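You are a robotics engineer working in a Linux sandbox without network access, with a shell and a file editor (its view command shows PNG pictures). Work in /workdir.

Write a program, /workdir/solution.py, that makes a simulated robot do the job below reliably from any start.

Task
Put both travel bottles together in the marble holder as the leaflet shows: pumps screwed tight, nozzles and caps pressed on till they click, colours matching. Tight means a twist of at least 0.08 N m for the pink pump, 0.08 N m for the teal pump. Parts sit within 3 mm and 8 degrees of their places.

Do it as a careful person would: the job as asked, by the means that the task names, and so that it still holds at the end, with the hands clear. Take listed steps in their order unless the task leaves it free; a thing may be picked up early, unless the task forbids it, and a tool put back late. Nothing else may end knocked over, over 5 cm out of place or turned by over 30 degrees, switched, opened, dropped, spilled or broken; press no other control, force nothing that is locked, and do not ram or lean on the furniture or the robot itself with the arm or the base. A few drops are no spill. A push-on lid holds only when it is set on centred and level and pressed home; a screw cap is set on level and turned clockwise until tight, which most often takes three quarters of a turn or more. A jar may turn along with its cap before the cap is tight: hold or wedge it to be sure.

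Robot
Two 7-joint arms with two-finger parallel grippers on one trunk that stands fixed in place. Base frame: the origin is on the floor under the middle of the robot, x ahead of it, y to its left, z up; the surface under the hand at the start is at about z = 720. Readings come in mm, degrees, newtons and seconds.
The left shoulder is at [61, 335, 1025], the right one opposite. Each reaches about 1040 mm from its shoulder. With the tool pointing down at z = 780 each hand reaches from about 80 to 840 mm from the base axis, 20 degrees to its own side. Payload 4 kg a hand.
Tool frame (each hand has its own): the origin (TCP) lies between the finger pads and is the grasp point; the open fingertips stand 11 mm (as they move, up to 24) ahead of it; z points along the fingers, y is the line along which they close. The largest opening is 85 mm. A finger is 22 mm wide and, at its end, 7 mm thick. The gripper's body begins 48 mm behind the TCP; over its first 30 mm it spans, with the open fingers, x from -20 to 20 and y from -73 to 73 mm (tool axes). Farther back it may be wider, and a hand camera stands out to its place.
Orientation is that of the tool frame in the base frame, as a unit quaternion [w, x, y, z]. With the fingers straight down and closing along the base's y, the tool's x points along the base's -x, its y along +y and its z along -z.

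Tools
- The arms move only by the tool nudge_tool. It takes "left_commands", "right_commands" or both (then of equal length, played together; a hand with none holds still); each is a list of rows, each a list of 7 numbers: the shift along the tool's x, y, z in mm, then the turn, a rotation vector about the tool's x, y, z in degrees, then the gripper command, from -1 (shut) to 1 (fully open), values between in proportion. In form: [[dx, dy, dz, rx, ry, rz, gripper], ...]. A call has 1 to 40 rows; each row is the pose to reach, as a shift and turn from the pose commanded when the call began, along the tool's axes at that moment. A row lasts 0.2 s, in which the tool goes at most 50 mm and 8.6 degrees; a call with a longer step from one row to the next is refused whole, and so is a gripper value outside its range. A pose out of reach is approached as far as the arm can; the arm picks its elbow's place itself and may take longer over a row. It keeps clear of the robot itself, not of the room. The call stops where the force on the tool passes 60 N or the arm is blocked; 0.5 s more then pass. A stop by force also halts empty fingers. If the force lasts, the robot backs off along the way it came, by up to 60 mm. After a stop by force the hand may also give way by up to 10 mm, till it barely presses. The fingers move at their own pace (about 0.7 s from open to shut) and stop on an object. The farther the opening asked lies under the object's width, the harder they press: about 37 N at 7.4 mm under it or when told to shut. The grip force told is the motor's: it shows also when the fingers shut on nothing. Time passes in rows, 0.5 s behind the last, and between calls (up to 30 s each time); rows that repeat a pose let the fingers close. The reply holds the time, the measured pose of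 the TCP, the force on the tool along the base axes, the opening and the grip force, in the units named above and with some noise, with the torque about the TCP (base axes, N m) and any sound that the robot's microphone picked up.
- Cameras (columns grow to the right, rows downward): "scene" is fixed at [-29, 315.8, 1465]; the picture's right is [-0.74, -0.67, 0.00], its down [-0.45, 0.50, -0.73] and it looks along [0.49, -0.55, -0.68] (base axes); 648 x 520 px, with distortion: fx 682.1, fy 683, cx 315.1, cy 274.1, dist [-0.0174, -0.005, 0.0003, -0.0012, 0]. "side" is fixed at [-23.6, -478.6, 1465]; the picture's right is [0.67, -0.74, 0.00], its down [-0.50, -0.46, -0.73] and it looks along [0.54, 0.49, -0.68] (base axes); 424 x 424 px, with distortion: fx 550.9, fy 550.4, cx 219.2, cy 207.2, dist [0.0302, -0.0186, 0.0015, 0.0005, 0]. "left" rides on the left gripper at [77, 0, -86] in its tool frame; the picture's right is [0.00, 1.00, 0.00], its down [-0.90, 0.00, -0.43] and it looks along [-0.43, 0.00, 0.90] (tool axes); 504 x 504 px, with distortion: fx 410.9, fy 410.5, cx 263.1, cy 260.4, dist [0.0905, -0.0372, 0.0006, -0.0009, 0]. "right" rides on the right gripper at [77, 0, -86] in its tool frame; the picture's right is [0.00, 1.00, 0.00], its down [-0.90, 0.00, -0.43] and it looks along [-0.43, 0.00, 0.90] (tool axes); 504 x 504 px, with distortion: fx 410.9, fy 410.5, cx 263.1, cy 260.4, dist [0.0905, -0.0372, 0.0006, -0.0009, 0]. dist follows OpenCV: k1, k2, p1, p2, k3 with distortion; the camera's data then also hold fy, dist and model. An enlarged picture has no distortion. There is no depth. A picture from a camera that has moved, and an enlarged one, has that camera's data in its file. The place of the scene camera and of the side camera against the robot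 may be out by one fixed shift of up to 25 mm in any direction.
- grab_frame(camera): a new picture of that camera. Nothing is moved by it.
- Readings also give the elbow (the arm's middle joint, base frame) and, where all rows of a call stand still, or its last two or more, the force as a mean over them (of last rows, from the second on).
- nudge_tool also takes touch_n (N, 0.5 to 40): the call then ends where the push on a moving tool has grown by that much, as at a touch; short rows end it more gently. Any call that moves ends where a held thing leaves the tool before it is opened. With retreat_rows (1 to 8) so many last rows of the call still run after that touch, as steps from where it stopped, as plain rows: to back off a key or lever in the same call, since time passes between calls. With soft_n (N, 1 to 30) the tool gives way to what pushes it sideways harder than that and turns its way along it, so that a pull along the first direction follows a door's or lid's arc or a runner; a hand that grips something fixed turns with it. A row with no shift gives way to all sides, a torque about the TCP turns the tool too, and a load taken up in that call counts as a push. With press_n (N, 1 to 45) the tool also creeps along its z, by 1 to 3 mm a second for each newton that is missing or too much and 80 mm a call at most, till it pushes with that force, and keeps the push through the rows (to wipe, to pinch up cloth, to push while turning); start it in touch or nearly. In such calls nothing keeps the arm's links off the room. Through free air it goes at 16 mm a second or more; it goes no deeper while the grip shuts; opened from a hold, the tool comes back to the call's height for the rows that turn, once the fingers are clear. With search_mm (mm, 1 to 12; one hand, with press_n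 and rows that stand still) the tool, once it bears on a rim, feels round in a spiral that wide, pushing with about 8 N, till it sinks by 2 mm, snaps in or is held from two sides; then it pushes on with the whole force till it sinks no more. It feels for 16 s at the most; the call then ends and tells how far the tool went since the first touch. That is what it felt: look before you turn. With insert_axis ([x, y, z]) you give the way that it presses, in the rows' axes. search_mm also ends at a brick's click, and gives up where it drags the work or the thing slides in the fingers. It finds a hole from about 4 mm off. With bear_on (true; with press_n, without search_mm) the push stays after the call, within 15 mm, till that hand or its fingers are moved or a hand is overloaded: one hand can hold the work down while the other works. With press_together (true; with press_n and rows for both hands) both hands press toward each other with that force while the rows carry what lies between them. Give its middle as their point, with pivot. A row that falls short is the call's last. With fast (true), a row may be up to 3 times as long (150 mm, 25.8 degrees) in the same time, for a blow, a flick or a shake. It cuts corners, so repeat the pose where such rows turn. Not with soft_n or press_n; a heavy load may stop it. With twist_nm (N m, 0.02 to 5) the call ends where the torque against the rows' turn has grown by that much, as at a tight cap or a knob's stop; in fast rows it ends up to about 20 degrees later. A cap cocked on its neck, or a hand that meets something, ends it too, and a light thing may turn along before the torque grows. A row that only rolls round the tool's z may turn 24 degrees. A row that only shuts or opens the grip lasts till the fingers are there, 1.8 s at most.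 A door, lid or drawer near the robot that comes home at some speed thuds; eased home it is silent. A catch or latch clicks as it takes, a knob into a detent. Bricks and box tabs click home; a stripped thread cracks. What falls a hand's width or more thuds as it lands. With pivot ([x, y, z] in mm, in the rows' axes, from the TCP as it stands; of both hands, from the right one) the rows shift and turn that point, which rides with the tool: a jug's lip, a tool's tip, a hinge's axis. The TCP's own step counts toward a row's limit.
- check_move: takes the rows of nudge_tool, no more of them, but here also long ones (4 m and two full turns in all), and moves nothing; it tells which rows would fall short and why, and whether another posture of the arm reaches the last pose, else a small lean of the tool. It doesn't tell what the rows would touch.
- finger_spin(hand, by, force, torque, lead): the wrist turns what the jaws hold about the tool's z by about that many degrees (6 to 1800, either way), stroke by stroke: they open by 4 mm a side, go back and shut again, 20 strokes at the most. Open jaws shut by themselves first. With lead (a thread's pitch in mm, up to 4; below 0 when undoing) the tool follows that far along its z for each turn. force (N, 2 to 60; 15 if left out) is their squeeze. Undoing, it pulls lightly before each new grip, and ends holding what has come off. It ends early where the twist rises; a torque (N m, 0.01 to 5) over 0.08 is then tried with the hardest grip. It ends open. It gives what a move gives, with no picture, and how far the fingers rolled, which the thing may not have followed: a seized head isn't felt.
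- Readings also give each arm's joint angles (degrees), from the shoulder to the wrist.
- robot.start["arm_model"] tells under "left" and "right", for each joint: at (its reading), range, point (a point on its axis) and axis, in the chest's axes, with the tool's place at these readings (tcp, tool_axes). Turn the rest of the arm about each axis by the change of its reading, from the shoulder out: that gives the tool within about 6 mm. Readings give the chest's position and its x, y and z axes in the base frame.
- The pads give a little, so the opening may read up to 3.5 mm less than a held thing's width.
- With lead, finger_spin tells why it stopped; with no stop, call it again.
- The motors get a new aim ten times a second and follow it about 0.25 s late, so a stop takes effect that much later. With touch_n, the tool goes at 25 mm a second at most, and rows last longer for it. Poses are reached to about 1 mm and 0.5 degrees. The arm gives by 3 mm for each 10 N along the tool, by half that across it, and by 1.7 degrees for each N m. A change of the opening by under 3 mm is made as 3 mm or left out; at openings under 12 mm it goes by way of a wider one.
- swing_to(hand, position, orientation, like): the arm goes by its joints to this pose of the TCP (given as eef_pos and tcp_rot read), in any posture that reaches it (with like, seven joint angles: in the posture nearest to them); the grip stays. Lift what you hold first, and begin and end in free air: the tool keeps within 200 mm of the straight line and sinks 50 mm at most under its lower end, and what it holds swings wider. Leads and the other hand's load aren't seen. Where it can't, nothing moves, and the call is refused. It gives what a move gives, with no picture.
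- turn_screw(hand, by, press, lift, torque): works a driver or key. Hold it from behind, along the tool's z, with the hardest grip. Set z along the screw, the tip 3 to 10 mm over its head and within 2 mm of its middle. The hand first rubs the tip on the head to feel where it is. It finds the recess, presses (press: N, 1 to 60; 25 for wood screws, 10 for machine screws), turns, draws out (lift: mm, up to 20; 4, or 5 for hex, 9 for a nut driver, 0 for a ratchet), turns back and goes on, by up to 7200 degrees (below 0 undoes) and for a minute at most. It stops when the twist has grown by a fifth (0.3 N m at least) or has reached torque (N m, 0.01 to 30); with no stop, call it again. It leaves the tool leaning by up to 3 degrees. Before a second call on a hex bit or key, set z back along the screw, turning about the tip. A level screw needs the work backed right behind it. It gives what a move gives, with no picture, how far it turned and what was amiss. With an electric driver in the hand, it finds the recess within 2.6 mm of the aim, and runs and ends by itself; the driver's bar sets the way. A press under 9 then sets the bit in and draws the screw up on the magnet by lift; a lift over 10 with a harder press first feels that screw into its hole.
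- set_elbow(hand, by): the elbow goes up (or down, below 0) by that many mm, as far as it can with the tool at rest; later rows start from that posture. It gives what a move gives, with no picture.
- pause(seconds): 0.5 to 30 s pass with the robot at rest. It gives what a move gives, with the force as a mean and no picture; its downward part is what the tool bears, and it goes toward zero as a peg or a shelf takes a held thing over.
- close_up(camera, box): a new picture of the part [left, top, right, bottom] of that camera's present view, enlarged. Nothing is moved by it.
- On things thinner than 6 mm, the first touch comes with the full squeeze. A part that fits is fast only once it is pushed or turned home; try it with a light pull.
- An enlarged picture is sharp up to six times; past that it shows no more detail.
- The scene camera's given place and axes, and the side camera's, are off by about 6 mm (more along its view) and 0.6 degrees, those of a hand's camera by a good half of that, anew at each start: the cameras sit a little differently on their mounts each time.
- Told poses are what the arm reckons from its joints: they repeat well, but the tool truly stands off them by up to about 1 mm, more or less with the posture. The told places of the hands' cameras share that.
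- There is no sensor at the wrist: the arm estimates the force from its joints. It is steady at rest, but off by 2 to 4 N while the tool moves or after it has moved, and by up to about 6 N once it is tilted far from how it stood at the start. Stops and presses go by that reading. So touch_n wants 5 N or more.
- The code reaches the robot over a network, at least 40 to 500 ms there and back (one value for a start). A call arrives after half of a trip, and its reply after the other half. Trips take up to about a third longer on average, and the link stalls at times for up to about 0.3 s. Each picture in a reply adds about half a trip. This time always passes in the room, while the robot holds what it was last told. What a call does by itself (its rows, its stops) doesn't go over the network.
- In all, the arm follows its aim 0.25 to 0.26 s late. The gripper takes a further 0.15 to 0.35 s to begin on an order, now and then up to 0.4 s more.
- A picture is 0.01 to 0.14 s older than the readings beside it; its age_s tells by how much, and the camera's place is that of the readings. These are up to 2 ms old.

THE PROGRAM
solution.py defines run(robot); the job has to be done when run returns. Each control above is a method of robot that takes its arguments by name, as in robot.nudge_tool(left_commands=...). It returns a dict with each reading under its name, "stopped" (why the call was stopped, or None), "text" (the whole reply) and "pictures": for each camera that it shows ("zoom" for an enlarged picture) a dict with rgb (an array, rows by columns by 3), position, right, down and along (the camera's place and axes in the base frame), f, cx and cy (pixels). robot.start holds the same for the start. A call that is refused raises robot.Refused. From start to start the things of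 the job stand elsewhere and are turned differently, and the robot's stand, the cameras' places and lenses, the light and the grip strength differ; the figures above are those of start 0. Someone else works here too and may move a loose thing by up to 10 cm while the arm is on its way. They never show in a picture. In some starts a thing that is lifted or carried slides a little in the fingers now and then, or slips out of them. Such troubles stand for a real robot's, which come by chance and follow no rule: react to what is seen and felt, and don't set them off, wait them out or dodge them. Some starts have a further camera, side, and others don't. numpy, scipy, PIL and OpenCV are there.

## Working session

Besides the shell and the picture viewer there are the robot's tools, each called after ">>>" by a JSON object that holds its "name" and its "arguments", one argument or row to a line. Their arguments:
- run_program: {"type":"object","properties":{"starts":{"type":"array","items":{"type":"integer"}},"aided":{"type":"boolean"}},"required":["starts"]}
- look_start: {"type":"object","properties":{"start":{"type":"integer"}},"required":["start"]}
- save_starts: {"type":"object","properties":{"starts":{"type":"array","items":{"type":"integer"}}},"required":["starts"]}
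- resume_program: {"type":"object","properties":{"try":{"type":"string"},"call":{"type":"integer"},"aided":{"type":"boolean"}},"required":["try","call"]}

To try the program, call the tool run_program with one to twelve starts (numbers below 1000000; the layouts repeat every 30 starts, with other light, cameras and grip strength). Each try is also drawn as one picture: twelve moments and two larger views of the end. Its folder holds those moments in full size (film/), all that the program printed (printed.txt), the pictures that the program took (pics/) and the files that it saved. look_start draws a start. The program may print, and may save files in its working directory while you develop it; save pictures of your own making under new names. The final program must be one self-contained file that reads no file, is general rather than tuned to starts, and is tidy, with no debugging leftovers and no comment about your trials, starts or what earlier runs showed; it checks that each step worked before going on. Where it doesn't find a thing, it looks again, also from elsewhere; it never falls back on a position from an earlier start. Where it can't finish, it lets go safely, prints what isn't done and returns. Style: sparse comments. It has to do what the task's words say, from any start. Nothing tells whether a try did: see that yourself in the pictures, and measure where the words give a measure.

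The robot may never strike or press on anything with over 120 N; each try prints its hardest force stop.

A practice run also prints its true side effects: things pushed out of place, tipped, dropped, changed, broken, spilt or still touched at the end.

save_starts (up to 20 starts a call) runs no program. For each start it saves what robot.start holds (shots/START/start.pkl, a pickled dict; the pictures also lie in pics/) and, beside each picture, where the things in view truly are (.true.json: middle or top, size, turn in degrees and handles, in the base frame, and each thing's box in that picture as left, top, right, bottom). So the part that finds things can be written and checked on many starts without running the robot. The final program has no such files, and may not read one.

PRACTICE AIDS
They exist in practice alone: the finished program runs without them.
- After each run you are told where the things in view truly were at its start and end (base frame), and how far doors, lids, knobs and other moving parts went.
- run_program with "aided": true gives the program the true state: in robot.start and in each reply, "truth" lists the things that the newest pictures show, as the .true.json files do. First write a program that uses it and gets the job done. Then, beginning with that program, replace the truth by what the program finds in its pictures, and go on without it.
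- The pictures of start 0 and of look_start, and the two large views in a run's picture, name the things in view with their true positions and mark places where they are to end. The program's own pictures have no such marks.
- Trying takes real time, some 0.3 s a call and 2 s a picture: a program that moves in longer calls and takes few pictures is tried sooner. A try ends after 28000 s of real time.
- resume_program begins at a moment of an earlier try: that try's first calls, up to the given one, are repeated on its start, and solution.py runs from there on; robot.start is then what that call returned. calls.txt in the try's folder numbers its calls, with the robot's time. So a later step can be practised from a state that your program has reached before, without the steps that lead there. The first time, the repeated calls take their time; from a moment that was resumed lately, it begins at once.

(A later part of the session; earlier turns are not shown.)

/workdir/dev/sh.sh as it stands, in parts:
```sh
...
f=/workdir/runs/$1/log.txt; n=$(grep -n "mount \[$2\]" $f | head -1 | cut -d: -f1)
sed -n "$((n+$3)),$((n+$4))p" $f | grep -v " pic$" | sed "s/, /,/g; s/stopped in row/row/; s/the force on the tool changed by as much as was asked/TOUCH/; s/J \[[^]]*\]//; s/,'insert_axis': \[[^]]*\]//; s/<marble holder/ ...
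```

>>> {"name": "run_program", "arguments": {
  "starts": [59,31,32,39,35,38,49,52,54,36,40,41]
}}

```text
start 59: the program ran to its end; ended at 571 s after 275 calls; force stops 0; side effects: none; picture: runs/031_start59/film.png
truly, at the start (base frame, mm): marble bottle holder middle [326.0, 23.0, 734.0], turned 126.0 degrees; pink travel bottle middle [627.0, -238.0, 755.0], turned -12.0 degrees; teal travel bottle middle [508.0, 37.0, 755.0], turned 37.0 degrees; pink pump middle [381.0, -115.0, 734.0], turned -107.0 degrees; pink nozzle middle [425.0, -248.0, 727.0], turned -155.0 degrees; pink bottle cap middle [465.0, -338.0, 733.0], turned -173.0 degrees; teal pump middle [631.0, -158.0, 734.0], turned 103.0 degrees; teal nozzle middle [601.0, -39.0, 727.0], turned 52.0 degrees; teal bottle cap middle [335.0, -232.0, 733.0], turned 100.0 degrees; opal globe middle [506.0, -397.0, 741.0], turned 180.0 degrees; opal globe middle [579.0, -397.0, 741.0], turned 180.0 degrees; opal globe middle [433.0, -397.0, 741.0], turned 180.0 degrees; vanity mirror middle [508.0, -565.0, 738.0], turned -90.0 degrees; pump rest middle [518.0, -240.0, 749.0], turned -90.0 degrees; led module middle [348.0, -450.0, 735.0], turned 180.0 degrees; led module middle [348.0, -497.0, 735.0], turned 180.0 degrees
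truly, at the end (base frame, mm): marble bottle holder middle [325.0, 23.0, 734.0], turned 126.0 degrees; pink travel bottle middle [672.0, -175.0, 737.0], turned -19.0 degrees; teal travel bottle middle [302.0, 55.0, 762.0], turned 35.0 degrees; pink pump middle [381.0, -115.0, 734.0], turned -107.0 degrees; pink nozzle middle [425.0, -248.0, 727.0], turned -155.0 degrees; pink bottle cap middle [465.0, -338.0, 733.0], turned -173.0 degrees; teal pump middle [302.0, 55.0, 777.0], turned 134.0 degrees; teal nozzle middle [302.0, 55.0, 816.0], turned 58.0 degrees; teal bottle cap middle [302.0, 55.0, 816.0], turned 106.0 degrees; led module middle [348.0, -497.0, 735.0], turned 180.0 degrees; led module middle [348.0, -450.0, 735.0], turned 180.0 degrees; led module middle [348.0, -544.0, 735.0], turned 180.0 degrees; led module middle [348.0, -591.0, 735.0], turned 180.0 degrees; opal globe middle [433.0, -397.0, 741.0], turned 180.0 degrees; led module middle [348.0, -638.0, 735.0], turned 180.0 degrees; opal globe middle [506.0, -397.0, 741.0], turned 180.0 degrees
Retrying: the pink bottle slipped out of the fingers
Retrying: there is no way to take the pink bottle
Retrying: there is no way to take the pink bottle
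Retrying: there is no way to take the pink bottle
Retrying: there is no way to take the pink bottle
Retrying: there is no way to take the pink bottle
Retrying: there is no way to take the pink bottle
Not done: pink bottle, pink pump, pink nozzle, pink cap

start 31: the program ran to its end; ended at 858 s after 361 calls; force stops 0; side effects: none; picture: runs/031_start31/film.png
truly, at the start (base frame, mm): marble bottle holder middle [602.0, 163.0, 734.0], turned -82.0 degrees; pink travel bottle middle [400.0, 103.0, 755.0], turned -130.0 degrees; teal travel bottle middle [687.0, 278.0, 755.0], turned 37.0 degrees; pink pump middle [471.0, 44.0, 734.0], turned -177.0 degrees; pink nozzle middle [453.0, -147.0, 727.0], turned -30.0 degrees; pink bottle cap middle [704.0, 105.0, 733.0], turned -134.0 degrees; teal pump middle [458.0, 98.0, 733.0], turned 67.0 degrees; teal nozzle middle [451.0, 217.0, 727.0], turned 154.0 degrees; teal bottle cap middle [684.0, 168.0, 733.0], turned 29.0 degrees; opal globe middle [533.0, -197.0, 741.0], turned 180.0 degrees; led module middle [448.0, -250.0, 735.0], turned 180.0 degrees; pump rest middle [618.0, -40.0, 749.0], turned -90.0 degrees; opal globe middle [606.0, -197.0, 741.0], turned 180.0 degrees; led module middle [448.0, -297.0, 735.0], turned 180.0 degrees; opal globe middle [679.0, -197.0, 741.0], turned 180.0 degrees; led module middle [448.0, -344.0, 735.0], turned 180.0 degrees
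truly, at the end (base frame, mm): marble bottle holder middle [603.0, 163.0, 734.0], turned -81.0 degrees; pink travel bottle middle [597.0, 202.0, 762.0], turned -81.0 degrees; teal travel bottle middle [609.0, 123.0, 762.0], turned 9.0 degrees; pink pump middle [597.0, 202.0, 777.0], turned -105.0 degrees; pink bottle cap middle [597.0, 202.0, 816.0], turned -135.0 degrees; teal pump middle [609.0, 123.0, 777.0], turned 29.0 degrees; teal nozzle middle [609.0, 123.0, 816.0], turned 156.0 degrees; teal bottle cap middle [609.0, 123.0, 816.0], turned 35.0 degrees; led module middle [448.0, -438.0, 735.0], turned 180.0 degrees; led module middle [448.0, -391.0, 735.0], turned 180.0 degrees; led module middle [448.0, -344.0, 735.0], turned 180.0 degrees; led module middle [448.0, -297.0, 735.0], turned 180.0 degrees; led module middle [448.0, -250.0, 735.0], turned 180.0 degrees
Both bottles are put together.

start 32: the program ran to its end; ended at 883 s after 341 calls; force stops 0; side effects: none; picture: runs/031_start32/film.png
truly, at the start (base frame, mm): marble bottle holder middle [365.0, -254.0, 734.0], turned 35.0 degrees; pink travel bottle middle [327.0, 19.0, 755.0], turned 59.0 degrees; teal travel bottle middle [537.0, -133.0, 755.0], turned 110.0 degrees; pink pump middle [608.0, 81.0, 734.0], turned 128.0 degrees; pink nozzle middle [626.0, -128.0, 727.0], turned -60.0 degrees; pink bottle cap middle [408.0, 3.0, 733.0], turned 116.0 degrees; teal pump middle [483.0, 32.0, 734.0], turned 169.0 degrees; teal nozzle middle [500.0, -187.0, 727.0], turned -171.0 degrees; teal bottle cap middle [611.0, -60.0, 733.0], turned 107.0 degrees; opal globe middle [579.0, -397.0, 741.0], turned 180.0 degrees; opal globe middle [506.0, -397.0,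 741.0], turned 180.0 degrees; opal globe middle [433.0, -397.0, 741.0], turned 180.0 degrees; pump rest middle [518.0, -240.0, 749.0], turned -90.0 degrees; leaflet middle [766.0, -565.0, 853.0], turned -90.0 degrees; vanity mirror middle [508.0, -565.0, 738.0], turned -90.0 degrees; leaflet middle [784.0, -125.0, 853.0], turned -92.0 degrees
truly, at the end (base frame, mm): marble bottle holder middle [365.0, -254.0, 734.0], turned 35.0 degrees; pink travel bottle middle [332.0, -276.0, 762.0], turned 33.0 degrees; teal travel bottle middle [398.0, -231.0, 762.0], turned 124.0 degrees; pink pump middle [332.0, -276.0, 777.0], turned 79.0 degrees; pink nozzle middle [332.0, -276.0, 816.0], turned -55.0 degrees; pink bottle cap middle [332.0, -276.0, 816.0], turned 103.0 degrees; teal pump middle [398.0, -231.0, 777.0], turned -57.0 degrees; teal nozzle middle [398.0, -231.0, 816.0], turned -168.0 degrees; teal bottle cap middle [398.0, -231.0, 816.0], turned 112.0 degrees; led module middle [348.0, -497.0, 735.0], turned 180.0 degrees; led module middle [348.0, -450.0, 735.0], turned 180.0 degrees; led module middle [348.0, -544.0, 735.0], turned 180.0 degrees; led module middle [348.0, -591.0, 735.0], turned 180.0 degrees; opal globe middle [433.0, -397.0, 741.0], turned 180.0 degrees; led module middle [348.0, -638.0, 735.0], turned 180.0 degrees; opal globe middle [506.0, -397.0, 741.0], turned 180.0 degrees
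Retrying: the pink cap slipped out of the fingers
Both bottles are put together.

start 39: the program ran to its end; ended at 619 s after 302 calls; force stops 0; side effects: none; picture: runs/031_start39/film.png
truly, at the start (base frame, mm): marble bottle holder middle [306.0, 82.0, 734.0], turned -122.0 degrees; pink travel bottle middle [462.0, 1.0, 755.0], turned 24.0 degrees; teal travel bottle middle [606.0, 45.0, 755.0], turned 146.0 degrees; pink pump middle [521.0, 39.0, 734.0], turned 95.0 degrees; pink nozzle middle [404.0, 226.0, 727.0], turned -167.0 degrees; pink bottle cap middle [264.0, 216.0, 733.0], turned -138.0 degrees; teal pump middle [370.0, -159.0, 734.0], turned -55.0 degrees; teal nozzle middle [624.0, -24.0, 727.0], turned -88.0 degrees; teal bottle cap middle [503.0, 113.0, 733.0], turned 68.0 degrees; pump rest middle [468.0, -90.0, 749.0], turned -90.0 degrees; opal globe middle [529.0, -247.0, 741.0], turned 180.0 degrees; opal globe middle [456.0, -247.0, 741.0], turned 180.0 degrees; opal globe middle [383.0, -247.0, 741.0], turned 180.0 degrees; leaflet middle [761.0, 45.0, 853.0], turned -89.0 degrees; led module middle [298.0, -300.0, 735.0], turned 180.0 degrees; leaflet middle [717.0, -415.0, 853.0], turned -90.0 degrees
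truly, at the end (base frame, mm): marble bottle holder middle [306.0, 82.0, 734.0], turned -122.0 degrees; pink travel bottle middle [328.0, 116.0, 762.0], turned 57.0 degrees; teal travel bottle middle [285.0, 48.0, 763.0], turned 148.0 degrees; pink pump middle [328.0, 116.0, 777.0], turned -122.0 degrees; pink nozzle middle [328.0, 116.0, 816.0], turned -168.0 degrees; pink bottle cap middle [328.0, 116.0, 816.0], turned -139.0 degrees; teal pump middle [308.0, -177.0, 733.0], turned 133.0 degrees; teal nozzle middle [624.0, -24.0, 727.0], turned -88.0 degrees; teal bottle cap middle [503.0, 113.0, 733.0], turned 68.0 degrees; led module middle [298.0, -488.0, 735.0], turned 180.0 degrees; led module middle [298.0, -441.0, 735.0], turned 180.0 degrees; led module middle [298.0, -394.0, 735.0], turned 180.0 degrees; led module middle [298.0, -347.0, 735.0], turned 180.0 degrees; vanity mirror middle [458.0, -415.0, 738.0], turned -90.0 degrees; led module middle [298.0, -300.0, 735.0], turned 180.0 degrees; opal globe middle [383.0, -247.0, 741.0], turned 180.0 degrees
Retrying: the hand met something at the teal pump
Retrying: the hand met something at the teal pump
Retrying: the hand met something at the teal pump
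Retrying: the hand met something at the teal pump
Retrying: the hand met something at the teal pump
Retrying: the hand met something at the teal pump
Retrying: the hand met something at the teal pump
Not done: teal pump, teal nozzle, teal cap

start 35: the program ran to its end; ended at 1076 s after 440 calls; force stops 0; side effects: none; picture: runs/031_start35/film.png
truly, at the start (base frame, mm): marble bottle holder middle [287.0, -56.0, 734.0], turned 164.0 degrees; pink travel bottle middle [407.0, -146.0, 755.0], turned 60.0 degrees; teal travel bottle middle [504.0, 8.0, 755.0], turned -175.0 degrees; pink pump middle [475.0, 112.0, 734.0], turned 161.0 degrees; pink nozzle middle [611.0, -30.0, 727.0], turned -124.0 degrees; pink bottle cap middle [455.0, -217.0, 733.0], turned 36.0 degrees; teal pump middle [524.0, -156.0, 734.0], turned 12.0 degrees; teal nozzle middle [404.0, 54.0, 727.0], turned -120.0 degrees; teal bottle cap middle [418.0, -24.0, 733.0], turned 51.0 degrees; opal globe middle [456.0, -347.0, 741.0], turned 180.0 degrees; opal globe middle [383.0, -347.0, 741.0], turned 180.0 degrees; opal globe middle [529.0, -347.0, 741.0], turned 180.0 degrees; pump rest middle [521.0, -113.0, 749.0], turned -89.0 degrees; led module middle [298.0, -400.0, 735.0], turned 180.0 degrees; leaflet middle [745.0, -59.0, 853.0], turned -93.0 degrees; led module middle [298.0, -447.0, 735.0], turned 180.0 degrees
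truly, at the end (base frame, mm): marble bottle holder middle [287.0, -54.0, 734.0], turned 162.0 degrees; pink travel bottle middle [326.0, -67.0, 762.0], turned -18.0 degrees; teal travel bottle middle [249.0, -43.0, 762.0], turned 162.0 degrees; pink pump middle [326.0, -67.0, 777.0], turned 127.0 degrees; pink nozzle middle [326.0, -67.0, 816.0], turned -118.0 degrees; pink bottle cap middle [326.0, -67.0, 816.0], turned 42.0 degrees; teal pump middle [249.0, -43.0, 777.0], turned -178.0 degrees; teal nozzle middle [249.0, -43.0, 816.0], turned -114.0 degrees; teal bottle cap middle [249.0, -43.0, 816.0], turned 57.0 degrees; led module middle [298.0, -494.0, 735.0], turned 180.0 degrees; led module middle [298.0, -447.0, 735.0], turned 180.0 degrees; led module middle [298.0, -541.0, 735.0], turned 180.0 degrees; led module middle [298.0, -400.0, 735.0], turned 180.0 degrees; led module middle [298.0, -588.0, 735.0], turned 180.0 degrees; opal globe middle [383.0, -347.0, 741.0], turned 180.0 degrees; vanity mirror middle [458.0, -515.0, 738.0], turned -90.0 degrees
Retrying: the pink bottle slipped out of the fingers
Both bottles are put together.

start 38: the program ran to its end; ended at 880 s after 376 calls; force stops 0; side effects: none; picture: runs/031_start38/film.png
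truly, at the start (base frame, mm): marble bottle holder middle [459.0, -5.0, 734.0], turned 95.0 degrees; pink travel bottle middle [586.0, -125.0, 755.0], turned -98.0 degrees; teal travel bottle middle [486.0, 113.0, 755.0], turned -130.0 degrees; pink pump middle [580.0, -65.0, 734.0], turned -84.0 degrees; pink nozzle middle [361.0, 35.0, 727.0], turned 55.0 degrees; pink bottle cap middle [516.0, -118.0, 733.0], turned 154.0 degrees; teal pump middle [484.0, -285.0, 734.0], turned -168.0 degrees; teal nozzle middle [590.0, -16.0, 727.0], turned -69.0 degrees; teal bottle cap middle [588.0, 91.0, 733.0], turned 63.0 degrees; pump rest middle [518.0, -190.0, 749.0], turned -90.0 degrees; opal globe middle [506.0, -347.0, 741.0], turned 180.0 degrees; opal globe middle [433.0, -347.0, 741.0], turned 180.0 degrees; opal globe middle [579.0, -347.0, 741.0], turned 180.0 degrees; led module middle [348.0, -400.0, 735.0], turned 180.0 degrees; leaflet middle [746.0, -71.0, 853.0], turned -85.0 degrees; led module middle [348.0, -447.0, 735.0], turned 180.0 degrees
truly, at the end (base frame, mm): marble bottle holder middle [459.0, -5.0, 734.0], turned 95.0 degrees; pink travel bottle middle [462.0, -46.0, 763.0], turned -86.0 degrees; teal travel bottle middle [455.0, 34.0, 762.0], turned -86.0 degrees; pink pump middle [462.0, -46.0, 777.0], turned -41.0 degrees; pink nozzle middle [462.0, -46.0, 816.0], turned 58.0 degrees; pink bottle cap middle [462.0, -46.0, 816.0], turned 159.0 degrees; teal pump middle [455.0, 34.0, 777.0], turned -55.0 degrees; teal nozzle middle [456.0, 34.0, 816.0], turned -59.0 degrees; teal bottle cap middle [455.0, 34.0, 816.0], turned 59.0 degrees; led module middle [348.0, -494.0, 735.0], turned 180.0 degrees; led module middle [348.0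, -447.0, 735.0], turned 180.0 degrees; led module middle [348.0, -541.0, 735.0], turned 180.0 degrees; led module middle [348.0, -400.0, 735.0], turned 180.0 degrees; led module middle [348.0, -588.0, 735.0], turned 180.0 degrees; opal globe middle [433.0, -347.0, 741.0], turned 180.0 degrees; vanity mirror middle [508.0, -515.0, 738.0], turned -90.0 degrees
Retrying: the teal pump slipped out of the fingers
Both bottles are put together.

start 49: the program ran to its end; ended at 904 s after 365 calls; force stops 0; side effects: none; picture: runs/031_start49/film.png
truly, at the start (base frame, mm): marble bottle holder middle [506.0, 24.0, 734.0], turned -30.0 degrees; pink travel bottle middle [379.0, 128.0, 755.0], turned 113.0 degrees; teal travel bottle middle [587.0, 131.0, 755.0], turned 21.0 degrees; pink pump middle [373.0, -144.0, 734.0], turned 101.0 degrees; pink nozzle middle [431.0, -69.0, 727.0], turned 86.0 degrees; pink bottle cap middle [624.0, -57.0, 733.0], turned 177.0 degrees; teal pump middle [564.0, -157.0, 734.0], turned -178.0 degrees; teal nozzle middle [630.0, -111.0, 727.0], turned 89.0 degrees; teal bottle cap middle [438.0, -129.0, 733.0], turned 98.0 degrees; pump rest middle [621.0, -194.0, 749.0], turned -91.0 degrees; opal globe middle [556.0, -347.0, 741.0], turned -180.0 degrees; opal globe middle [483.0, -347.0, 741.0], turned -180.0 degrees; opal globe middle [629.0, -347.0, 741.0], turned -180.0 degrees; led module middle [398.0, -400.0, 735.0], turned -180.0 degrees; led module middle [398.0, -447.0, 735.0], turned -180.0 degrees; leaflet middle [828.0, -70.0, 853.0], turned -85.0 degrees
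truly, at the end (base frame, mm): marble bottle holder middle [506.0, 24.0, 734.0], turned -31.0 degrees; pink travel bottle middle [472.0, 45.0, 762.0], turned 148.0 degrees; teal travel bottle middle [541.0, 3.0, 762.0], turned 59.0 degrees; pink pump middle [472.0, 45.0, 777.0], turned 103.0 degrees; pink nozzle middle [472.0, 45.0, 816.0], turned 83.0 degrees; pink bottle cap middle [472.0, 45.0, 816.0], turned 178.0 degrees; teal pump middle [541.0, 3.0, 777.0], turned 118.0 degrees; teal nozzle middle [541.0, 3.0, 816.0], turned 90.0 degrees; teal bottle cap middle [541.0, 3.0, 816.0], turned 99.0 degrees; led module middle [398.0, -494.0, 735.0], turned -180.0 degrees; led module middle [398.0, -447.0, 735.0], turned -180.0 degrees; led module middle [398.0, -541.0, 735.0], turned -180.0 degrees; led module middle [398.0, -400.0, 735.0], turned -180.0 degrees; led module middle [398.0, -588.0, 735.0], turned -180.0 degrees; opal globe middle [483.0, -347.0, 741.0], turned -180.0 degrees; vanity mirror middle [558.0, -515.0, 738.0], turned -90.0 degrees
Both bottles are put together.

start 52: the program ran to its end; ended at 780 s after 343 calls; force stops 0; side effects: none; picture: runs/031_start52/film.png
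truly, at the start (base frame, mm): marble bottle holder middle [457.0, 71.0, 734.0], turned -94.0 degrees; pink travel bottle middle [676.0, 104.0, 755.0], turned 70.0 degrees; teal travel bottle middle [698.0, 8.0, 755.0], turned -175.0 degrees; pink pump middle [396.0, -205.0, 734.0], turned -151.0 degrees; pink nozzle middle [526.0, 76.0, 727.0], turned 148.0 degrees; pink bottle cap middle [558.0, -220.0, 733.0], turned -176.0 degrees; teal pump middle [518.0, -97.0, 734.0], turned -177.0 degrees; teal nozzle middle [597.0, -23.0, 727.0], turned 15.0 degrees; teal bottle cap middle [614.0, -73.0, 733.0], turned -173.0 degrees; opal globe middle [483.0, -297.0, 741.0], turned 180.0 degrees; opal globe middle [556.0, -297.0, 741.0], turned 180.0 degrees; pump rest middle [568.0, -140.0, 749.0], turned -90.0 degrees; led module middle [398.0, -350.0, 735.0], turned 180.0 degrees; opal globe middle [629.0, -297.0, 741.0], turned 180.0 degrees; led module middle [398.0, -397.0, 735.0], turned 180.0 degrees; led module middle [398.0, -444.0, 735.0], turned 180.0 degrees
truly, at the end (base frame, mm): marble bottle holder middle [461.0, 71.0, 734.0], turned -97.0 degrees; pink travel bottle middle [467.0, 111.0, 762.0], turned 83.0 degrees; teal travel bottle middle [457.0, 31.0, 762.0], turned -97.0 degrees; pink pump middle [467.0, 111.0, 777.0], turned -103.0 degrees; pink nozzle middle [467.0, 111.0, 816.0], turned 151.0 degrees; pink bottle cap middle [467.0, 111.0, 816.0], turned 179.0 degrees; teal pump middle [457.0, 31.0, 777.0], turned -113.0 degrees; teal nozzle middle [457.0, 31.0, 816.0], turned 17.0 degrees; teal bottle cap middle [457.0, 31.0, 816.0], turned -179.0 degrees; led module middle [398.0, -491.0, 735.0], turned 180.0 degrees; led module middle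 [398.0, -444.0, 735.0], turned 180.0 degrees; led module middle [398.0, -538.0, 735.0], turned 180.0 degrees; led module middle [398.0, -397.0, 735.0], turned 180.0 degrees; led module middle [398.0, -350.0, 735.0], turned 180.0 degrees; opal globe middle [483.0, -297.0, 741.0], turned 180.0 degrees; vanity mirror middle [558.0, -465.0, 738.0], turned -90.0 degrees
Both bottles are put together.

start 54: the program ran to its end; ended at 1308 s after 515 calls; force stops 0; side effects: none; picture: runs/031_start54/film.png
truly, at the start (base frame, mm): marble bottle holder middle [643.0, -207.0, 734.0], turned 97.0 degrees; pink travel bottle middle [694.0, 139.0, 755.0], turned 120.0 degrees; teal travel bottle middle [496.0, 87.0, 755.0], turned -85.0 degrees; pink pump middle [498.0, -98.0, 734.0], turned 18.0 degrees; pink nozzle middle [542.0, 24.0, 727.0], turned 20.0 degrees; pink bottle cap middle [838.0, 14.0, 733.0], turned 2.0 degrees; teal pump middle [613.0, -78.0, 734.0], turned 47.0 degrees; teal nozzle middle [641.0, 36.0, 727.0], turned 137.0 degrees; teal bottle cap middle [736.0, 98.0, 733.0], turned -87.0 degrees; leaflet middle [867.0, 207.0, 853.0], turned -47.0 degrees; pump rest middle [748.0, -86.0, 749.0], turned -45.0 degrees
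truly, at the end (base frame, mm): marble bottle holder middle [658.0, -203.0, 734.0], turned 83.0 degrees; pink travel bottle middle [653.0, -243.0, 763.0], turned 171.0 degrees; teal travel bottle middle [663.0, -163.0, 762.0], turned -97.0 degrees; pink pump middle [653.0, -243.0, 777.0], turned -54.0 degrees; pink nozzle middle [653.0, -243.0, 816.0], turned 8.0 degrees; pink bottle cap middle [653.0, -243.0, 816.0], turned -80.0 degrees; teal pump middle [663.0, -163.0, 777.0], turned -43.0 degrees; teal nozzle middle [663.0, -163.0, 816.0], turned -104.0 degrees; teal bottle cap middle [663.0, -163.0, 816.0], turned -94.0 degrees
Retrying: the teal bottle slipped out of the fingers
Retrying: the pink cap slipped out of the fingers
Both bottles are put together.

start 36: the program ran to its end; ended at 894 s after 380 calls; force stops 0; side effects: none; picture: runs/031_start36/film.png
truly, at the start (base frame, mm): marble bottle holder middle [580.0, 25.0, 734.0], turned -61.0 degrees; pink travel bottle middle [434.0, -60.0, 755.0], turned -151.0 degrees; teal travel bottle middle [524.0, -209.0, 755.0], turned -25.0 degrees; pink pump middle [494.0, 134.0, 734.0], turned 4.0 degrees; pink nozzle middle [675.0, 20.0, 727.0], turned -77.0 degrees; pink bottle cap middle [448.0, -209.0, 733.0], turned 117.0 degrees; teal pump middle [722.0, -134.0, 734.0], turned -44.0 degrees; teal nozzle middle [714.0, -215.0, 727.0], turned -31.0 degrees; teal bottle cap middle [584.0, 174.0, 733.0], turned -11.0 degrees; opal globe middle [533.0, -297.0, 741.0], turned 180.0 degrees; pump rest middle [618.0, -140.0, 749.0], turned -90.0 degrees; opal globe middle [606.0, -297.0, 741.0], turned 180.0 degrees; led module middle [448.0, -350.0, 735.0], turned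 180.0 degrees; opal globe middle [679.0, -297.0, 741.0], turned 180.0 degrees; led module middle [448.0, -397.0, 735.0], turned 180.0 degrees; led module middle [448.0, -444.0, 735.0], turned 180.0 degrees
truly, at the end (base frame, mm): marble bottle holder middle [580.0, 25.0, 734.0], turned -61.0 degrees; pink travel bottle middle [561.0, 60.0, 762.0], turned -151.0 degrees; teal travel bottle middle [600.0, -10.0, 762.0], turned -61.0 degrees; pink pump middle [561.0, 60.0, 777.0], turned 98.0 degrees; pink nozzle middle [561.0, 60.0, 816.0], turned -77.0 degrees; pink bottle cap middle [561.0, 60.0, 816.0], turned 124.0 degrees; teal pump middle [600.0, -10.0, 777.0], turned 92.0 degrees; teal nozzle middle [600.0, -10.0, 816.0], turned -34.0 degrees; teal bottle cap middle [600.0, -10.0, 816.0], turned -12.0 degrees; led module middle [448.0, -491.0, 735.0], turned 180.0 degrees; led module middle [448.0, -444.0, 735.0], turned 180.0 degrees; led module middle [448.0, -397.0, 735.0], turned 180.0 degrees; led module middle [448.0, -350.0, 735.0], turned 180.0 degrees; opal globe middle [533.0, -297.0, 741.0], turned 180.0 degrees
Both bottles are put together.

start 40: the program ran to its end; ended at 771 s after 342 calls; force stops 0; side effects: none; picture: runs/031_start40/film.png
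truly, at the start (base frame, mm): marble bottle holder middle [489.0, -60.0, 734.0], turned -94.0 degrees; pink travel bottle middle [359.0, 23.0, 755.0], turned -136.0 degrees; teal travel bottle middle [323.0, -37.0, 755.0], turned -5.0 degrees; pink pump middle [374.0, -222.0, 734.0], turned 54.0 degrees; pink nozzle middle [301.0, 142.0, 727.0], turned 18.0 degrees; pink bottle cap middle [319.0, 96.0, 733.0], turned 142.0 degrees; teal pump middle [576.0, -46.0, 734.0], turned 56.0 degrees; teal nozzle middle [578.0, -91.0, 727.0], turned -9.0 degrees; teal bottle cap middle [420.0, 78.0, 733.0], turned 120.0 degrees; pump rest middle [518.0, -190.0, 749.0], turned -90.0 degrees; leaflet middle [750.0, -62.0, 853.0], turned -92.0 degrees; opal globe middle [506.0, -347.0, 741.0], turned 180.0 degrees; opal globe middle [579.0, -347.0, 741.0], turned 180.0 degrees; opal globe middle [433.0, -347.0, 741.0], turned 180.0 degrees; led module middle [348.0, -400.0, 735.0], turned 180.0 degrees; led module middle [348.0, -447.0, 735.0], turned 180.0 degrees
truly, at the end (base frame, mm): marble bottle holder middle [495.0, -61.0, 734.0], turned -100.0 degrees; pink travel bottle middle [502.0, -21.0, 762.0], turned -100.0 degrees; teal travel bottle middle [488.0, -100.0, 762.0], turned -10.0 degrees; pink pump middle [502.0, -21.0, 777.0], turned 20.0 degrees; pink nozzle middle [502.0, -21.0, 816.0], turned 21.0 degrees; pink bottle cap middle [502.0, -21.0, 816.0], turned 145.0 degrees; teal pump middle [488.0, -100.0, 777.0], turned -115.0 degrees; teal nozzle middle [488.0, -100.0, 816.0], turned -4.0 degrees; teal bottle cap middle [488.0, -100.0, 816.0], turned 123.0 degrees; led module middle [348.0, -494.0, 735.0], turned 180.0 degrees; led module middle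 [348.0, -447.0, 735.0], turned 180.0 degrees; led module middle [348.0, -541.0, 735.0], turned 180.0 degrees; led module middle [348.0, -400.0, 735.0], turned 180.0 degrees; led module middle [348.0, -588.0, 735.0], turned 180.0 degrees; opal globe middle [433.0, -347.0, 741.0], turned 180.0 degrees; vanity mirror middle [508.0, -515.0, 738.0], turned -90.0 degrees
Retrying: the holder is not in sight
Both bottles are put together.

start 41: the program ran to its end; ended at 827 s after 351 calls; force stops 0; side effects: none; picture: runs/031_start41/film.png
truly, at the start (base frame, mm): marble bottle holder middle [425.0, 30.0, 734.0], turned 87.0 degrees; pink travel bottle middle [636.0, -156.0, 755.0], turned 107.0 degrees; teal travel bottle middle [308.0, 48.0, 755.0], turned -120.0 degrees; pink pump middle [298.0, -155.0, 734.0], turned -75.0 degrees; pink nozzle middle [529.0, -40.0, 727.0], turned 82.0 degrees; pink bottle cap middle [370.0, 140.0, 733.0], turned -162.0 degrees; teal pump middle [563.0, 3.0, 734.0], turned -122.0 degrees; teal nozzle middle [428.0, -152.0, 727.0], turned 36.0 degrees; teal bottle cap middle [506.0, 129.0, 733.0], turned -76.0 degrees; pump rest middle [518.0, -140.0, 749.0], turned -90.0 degrees; opal globe middle [506.0, -297.0, 741.0], turned 180.0 degrees; opal globe middle [579.0, -297.0, 741.0], turned 180.0 degrees; opal globe middle [433.0, -297.0, 741.0], turned 180.0 degrees; leaflet middle [808.0, -14.0, 853.0], turned -86.0 degrees; led module middle [348.0, -350.0, 735.0], turned 180.0 degrees; led module middle [348.0, -397.0, 735.0], turned 180.0 degrees
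truly, at the end (base frame, mm): marble bottle holder middle [425.0, 30.0, 734.0], turned 87.0 degrees; pink travel bottle middle [423.0, -10.0, 763.0], turned 86.0 degrees; teal travel bottle middle [427.0, 70.0, 762.0], turned -93.0 degrees; pink pump middle [423.0, -10.0, 777.0], turned -100.0 degrees; pink nozzle middle [423.0, -10.0, 816.0], turned 83.0 degrees; pink bottle cap middle [423.0, -10.0, 816.0], turned -167.0 degrees; teal pump middle [427.0, 70.0, 777.0], turned -114.0 degrees; teal nozzle middle [427.0, 70.0, 816.0], turned 39.0 degrees; teal bottle cap middle [427.0, 70.0, 816.0], turned -75.0 degrees; led module middle [348.0, -491.0, 735.0], turned 180.0 degrees; led module middle [348.0, -444.0, 735.0], turned 180.0 degrees; led module middle [348.0, -538.0, 735.0], turned 180.0 degrees; led module middle [348.0, -397.0, 735.0], turned 180.0 degrees; led module middle [348.0, -350.0, 735.0], turned 180.0 degrees; vanity mirror middle [508.0, -465.0, 738.0], turned -90.0 degrees; opal globe middle [433.0, -297.0, 741.0], turned 180.0 degrees
Both bottles are put together.
```

```bash
cd /workdir; python dev/sum.py '031*' | sed 's/031_start//; s/is720 s1..! //g; s/g1\.00//g; s/g\.[6-9][0-9]//g; s/ snap/s/g' | cut -c1-420; n=$(grep -n "mount \[teal, *pump\]" runs/031_start39/log.txt | head -1 | cut -d: -f1); sed -n "$n,$((n+62))p" runs/031_start39/log.txt | grep -v " pic$\|recheck" | sed "s/, /,/g; s/stopped in row/row/; s/the force on the tool changed by as much as was asked/TOUCH/" | grep "pick\|touch_n\|!!\|put_down\|Grip" | cut -c1-200
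```

```text
31  | pbot:Pwi | tbot:Pwi | ppum:PdPwt0.25t0.40i | tpum:PdPwt0.53i | pnoz:Pws33i | tnoz:Pws33i | pcap:Pws33i | tcap:Pws22i end 689s
32  | pbot:Pwi | tbot:Pwi | ppum:Pwt0.42i | tpum:Pwt0.42i | pnoz:Pws22i | tnoz:Pws22i | pcap:P[the pink cap slipped out of the fingers]? | pcap:Pws33i | tcap:Pws22i end 691s
35  | pbot:P[the pink bottle slipped out of the fingers]? | pbot:PdPdPwi | tbot:Pwi | ppum:Pwt0.26t0.00!t0.25i | tpum:RPPdPwt0.32t0.35i | pnoz:Pws33i | tnoz:Pwws33i | pcap:Pws33i | tcap:Pws22i end 836s
36  | pbot:Pwi | tbot:Pwi | ppum:PdPwt0.54i | tpum:PdPwt0.09t0.34t0.28i | pnoz:Pws33i | tnoz:Pws33i | pcap:Pws22i | tcap:Pws22i end 717s
38  | pbot:Pwi | tbot:Pg.52wi | ppum:Pwt0.38i | tpum:PdP[the teal pump slipped out of the fingers]? | tpum:PdPwt0.40i | pnoz:Pws22i | tnoz:Pws33i | pcap:Pws22i | tcap:Pws22i end 691s
39  | pbot:Pwi | tbot:Pwi | ppum:Pwt0.18t0.42i | tpum:P?P[the hand met something at the teal pump] | tpum:P[the hand met something at the teal pump] | tpum:P[the hand met something at the teal pump] | tpum:P[the hand met something at the teal pump] | tpum:P[the hand met something at the teal pump] | tpum:P[the hand met something at the teal pump] | tpum:P[the hand met something at the teal pump] | pnoz:Pws33i | pcap:
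40  | pbot:Pwi | tbot:Pwi | ppum:Pwt0.56i | tpum:Phwih[the holder is not in sight] | tpum:t0.42i | pnoz:Pws33i | tnoz:Pws33i | pcap:Pws22i | tcap:Pws22i end 662s
41  | pbot:Pwi | tbot:Pg.55wi | ppum:PdPwt0.30t0.51i | tpum:Pwt0.45i | pnoz:Pws33i | tnoz:Pwws33i | pcap:Pws22i | tcap:Pws22i end 686s
49  | pbot:Pwi | tbot:Pwi | ppum:Pwt0.43i | tpum:P?PdPwt0.21t0.50i | pnoz:Pws22i | tnoz:Pws33i | pcap:Pws33i | tcap:Pws22i end 704s
52  | pbot:Pwi | tbot:Pwi | ppum:PPdPwis360 s360 s151! t0.35i | tpum:Pwis360 s360 s151! t0.49i | pnoz:Pws33i | tnoz:Pws33i | pcap:Pws33i | tcap:Pws22i end 663s
54  | pbot:Pwi | tbot:P[the teal bottle slipped out of the fingers]? | tbot:Pwi | ppum:PdPwt0.25t0.44i | tpum:P?PdPhwt0.42i | pnoz:Pws33i | tnoz:Phws33i | pcap:Pd[the pink cap slipped out of the fingers]? | pcap:PPdPdPdPws22i | tcap:PdPws22i end 961s
59  | pbot:P[the pink bottle slipped out of the fingers]? | pbot:RPdR[there is no way to take the pink bottle] | pbot:R[there is no way to take the pink bottle] | pbot:R[there is no way to take the pink bottle] | pbot:R[there is no way to take the pink bottle] | pbot:R[there is no way to take the pink bottle] | pbot:R[there is no way to take the pink bottle] | tbot:Pwi | tpum:Pwt0.15t0.16t0.17t0.16t0.18t0.15t0.17i | 
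 pick <teal pump [379.7,-170.5,733.5] y-50 l90.0> G(64,right,P([385.7,-177.7,748.0],-50,35),41) 
  . #181  r {'touch_n': 8} 422.2 [384.8,-180.5,782.6] F [1.2,2.4,0.6] Mz 0.48 w 40.3 J [5,45,6,110,-40,55,158] 
 pick <teal pump [294.7,-187.9,733.4] y-140 l90.0> G(76,left,P([287.5,-193.9,748.0],-140,35),41) 
  . #199  l {'touch_n': 8} 461.4 [287.2,-192.9,854.6] F [0.3,-2.1,-1.2] Mz 0.25 w 40.8 J [73,60,-23,59,48,90,-137] {'left hand out of reach,approached as far as the arm can': 'row 6 (row 6: the arm wo
  !! the hand met something at the teal pump
 pick <teal pump [295.2,-187.4,733.4] y-144 l90.0> G(83,left,P([287.5,-193.0,748.0],-144,35),41) 
  . #206  l {'touch_n': 8} 469.3 [287.8,-192.9,854.2] F [0.1,-1.3,-0.6] Mz 0.29 w 40.8 J [73,59,-22,60,48,89,-136] {'left hand out of reach,approached as far as the arm can': 'row 5 (row 5: the arm wo
  !! the hand met something at the teal pump
 pick <teal pump [295.2,-187.4,733.4] y-144 l90.0> G(83,left,P([287.6,-192.9,748.0],-144,35),41) 
```

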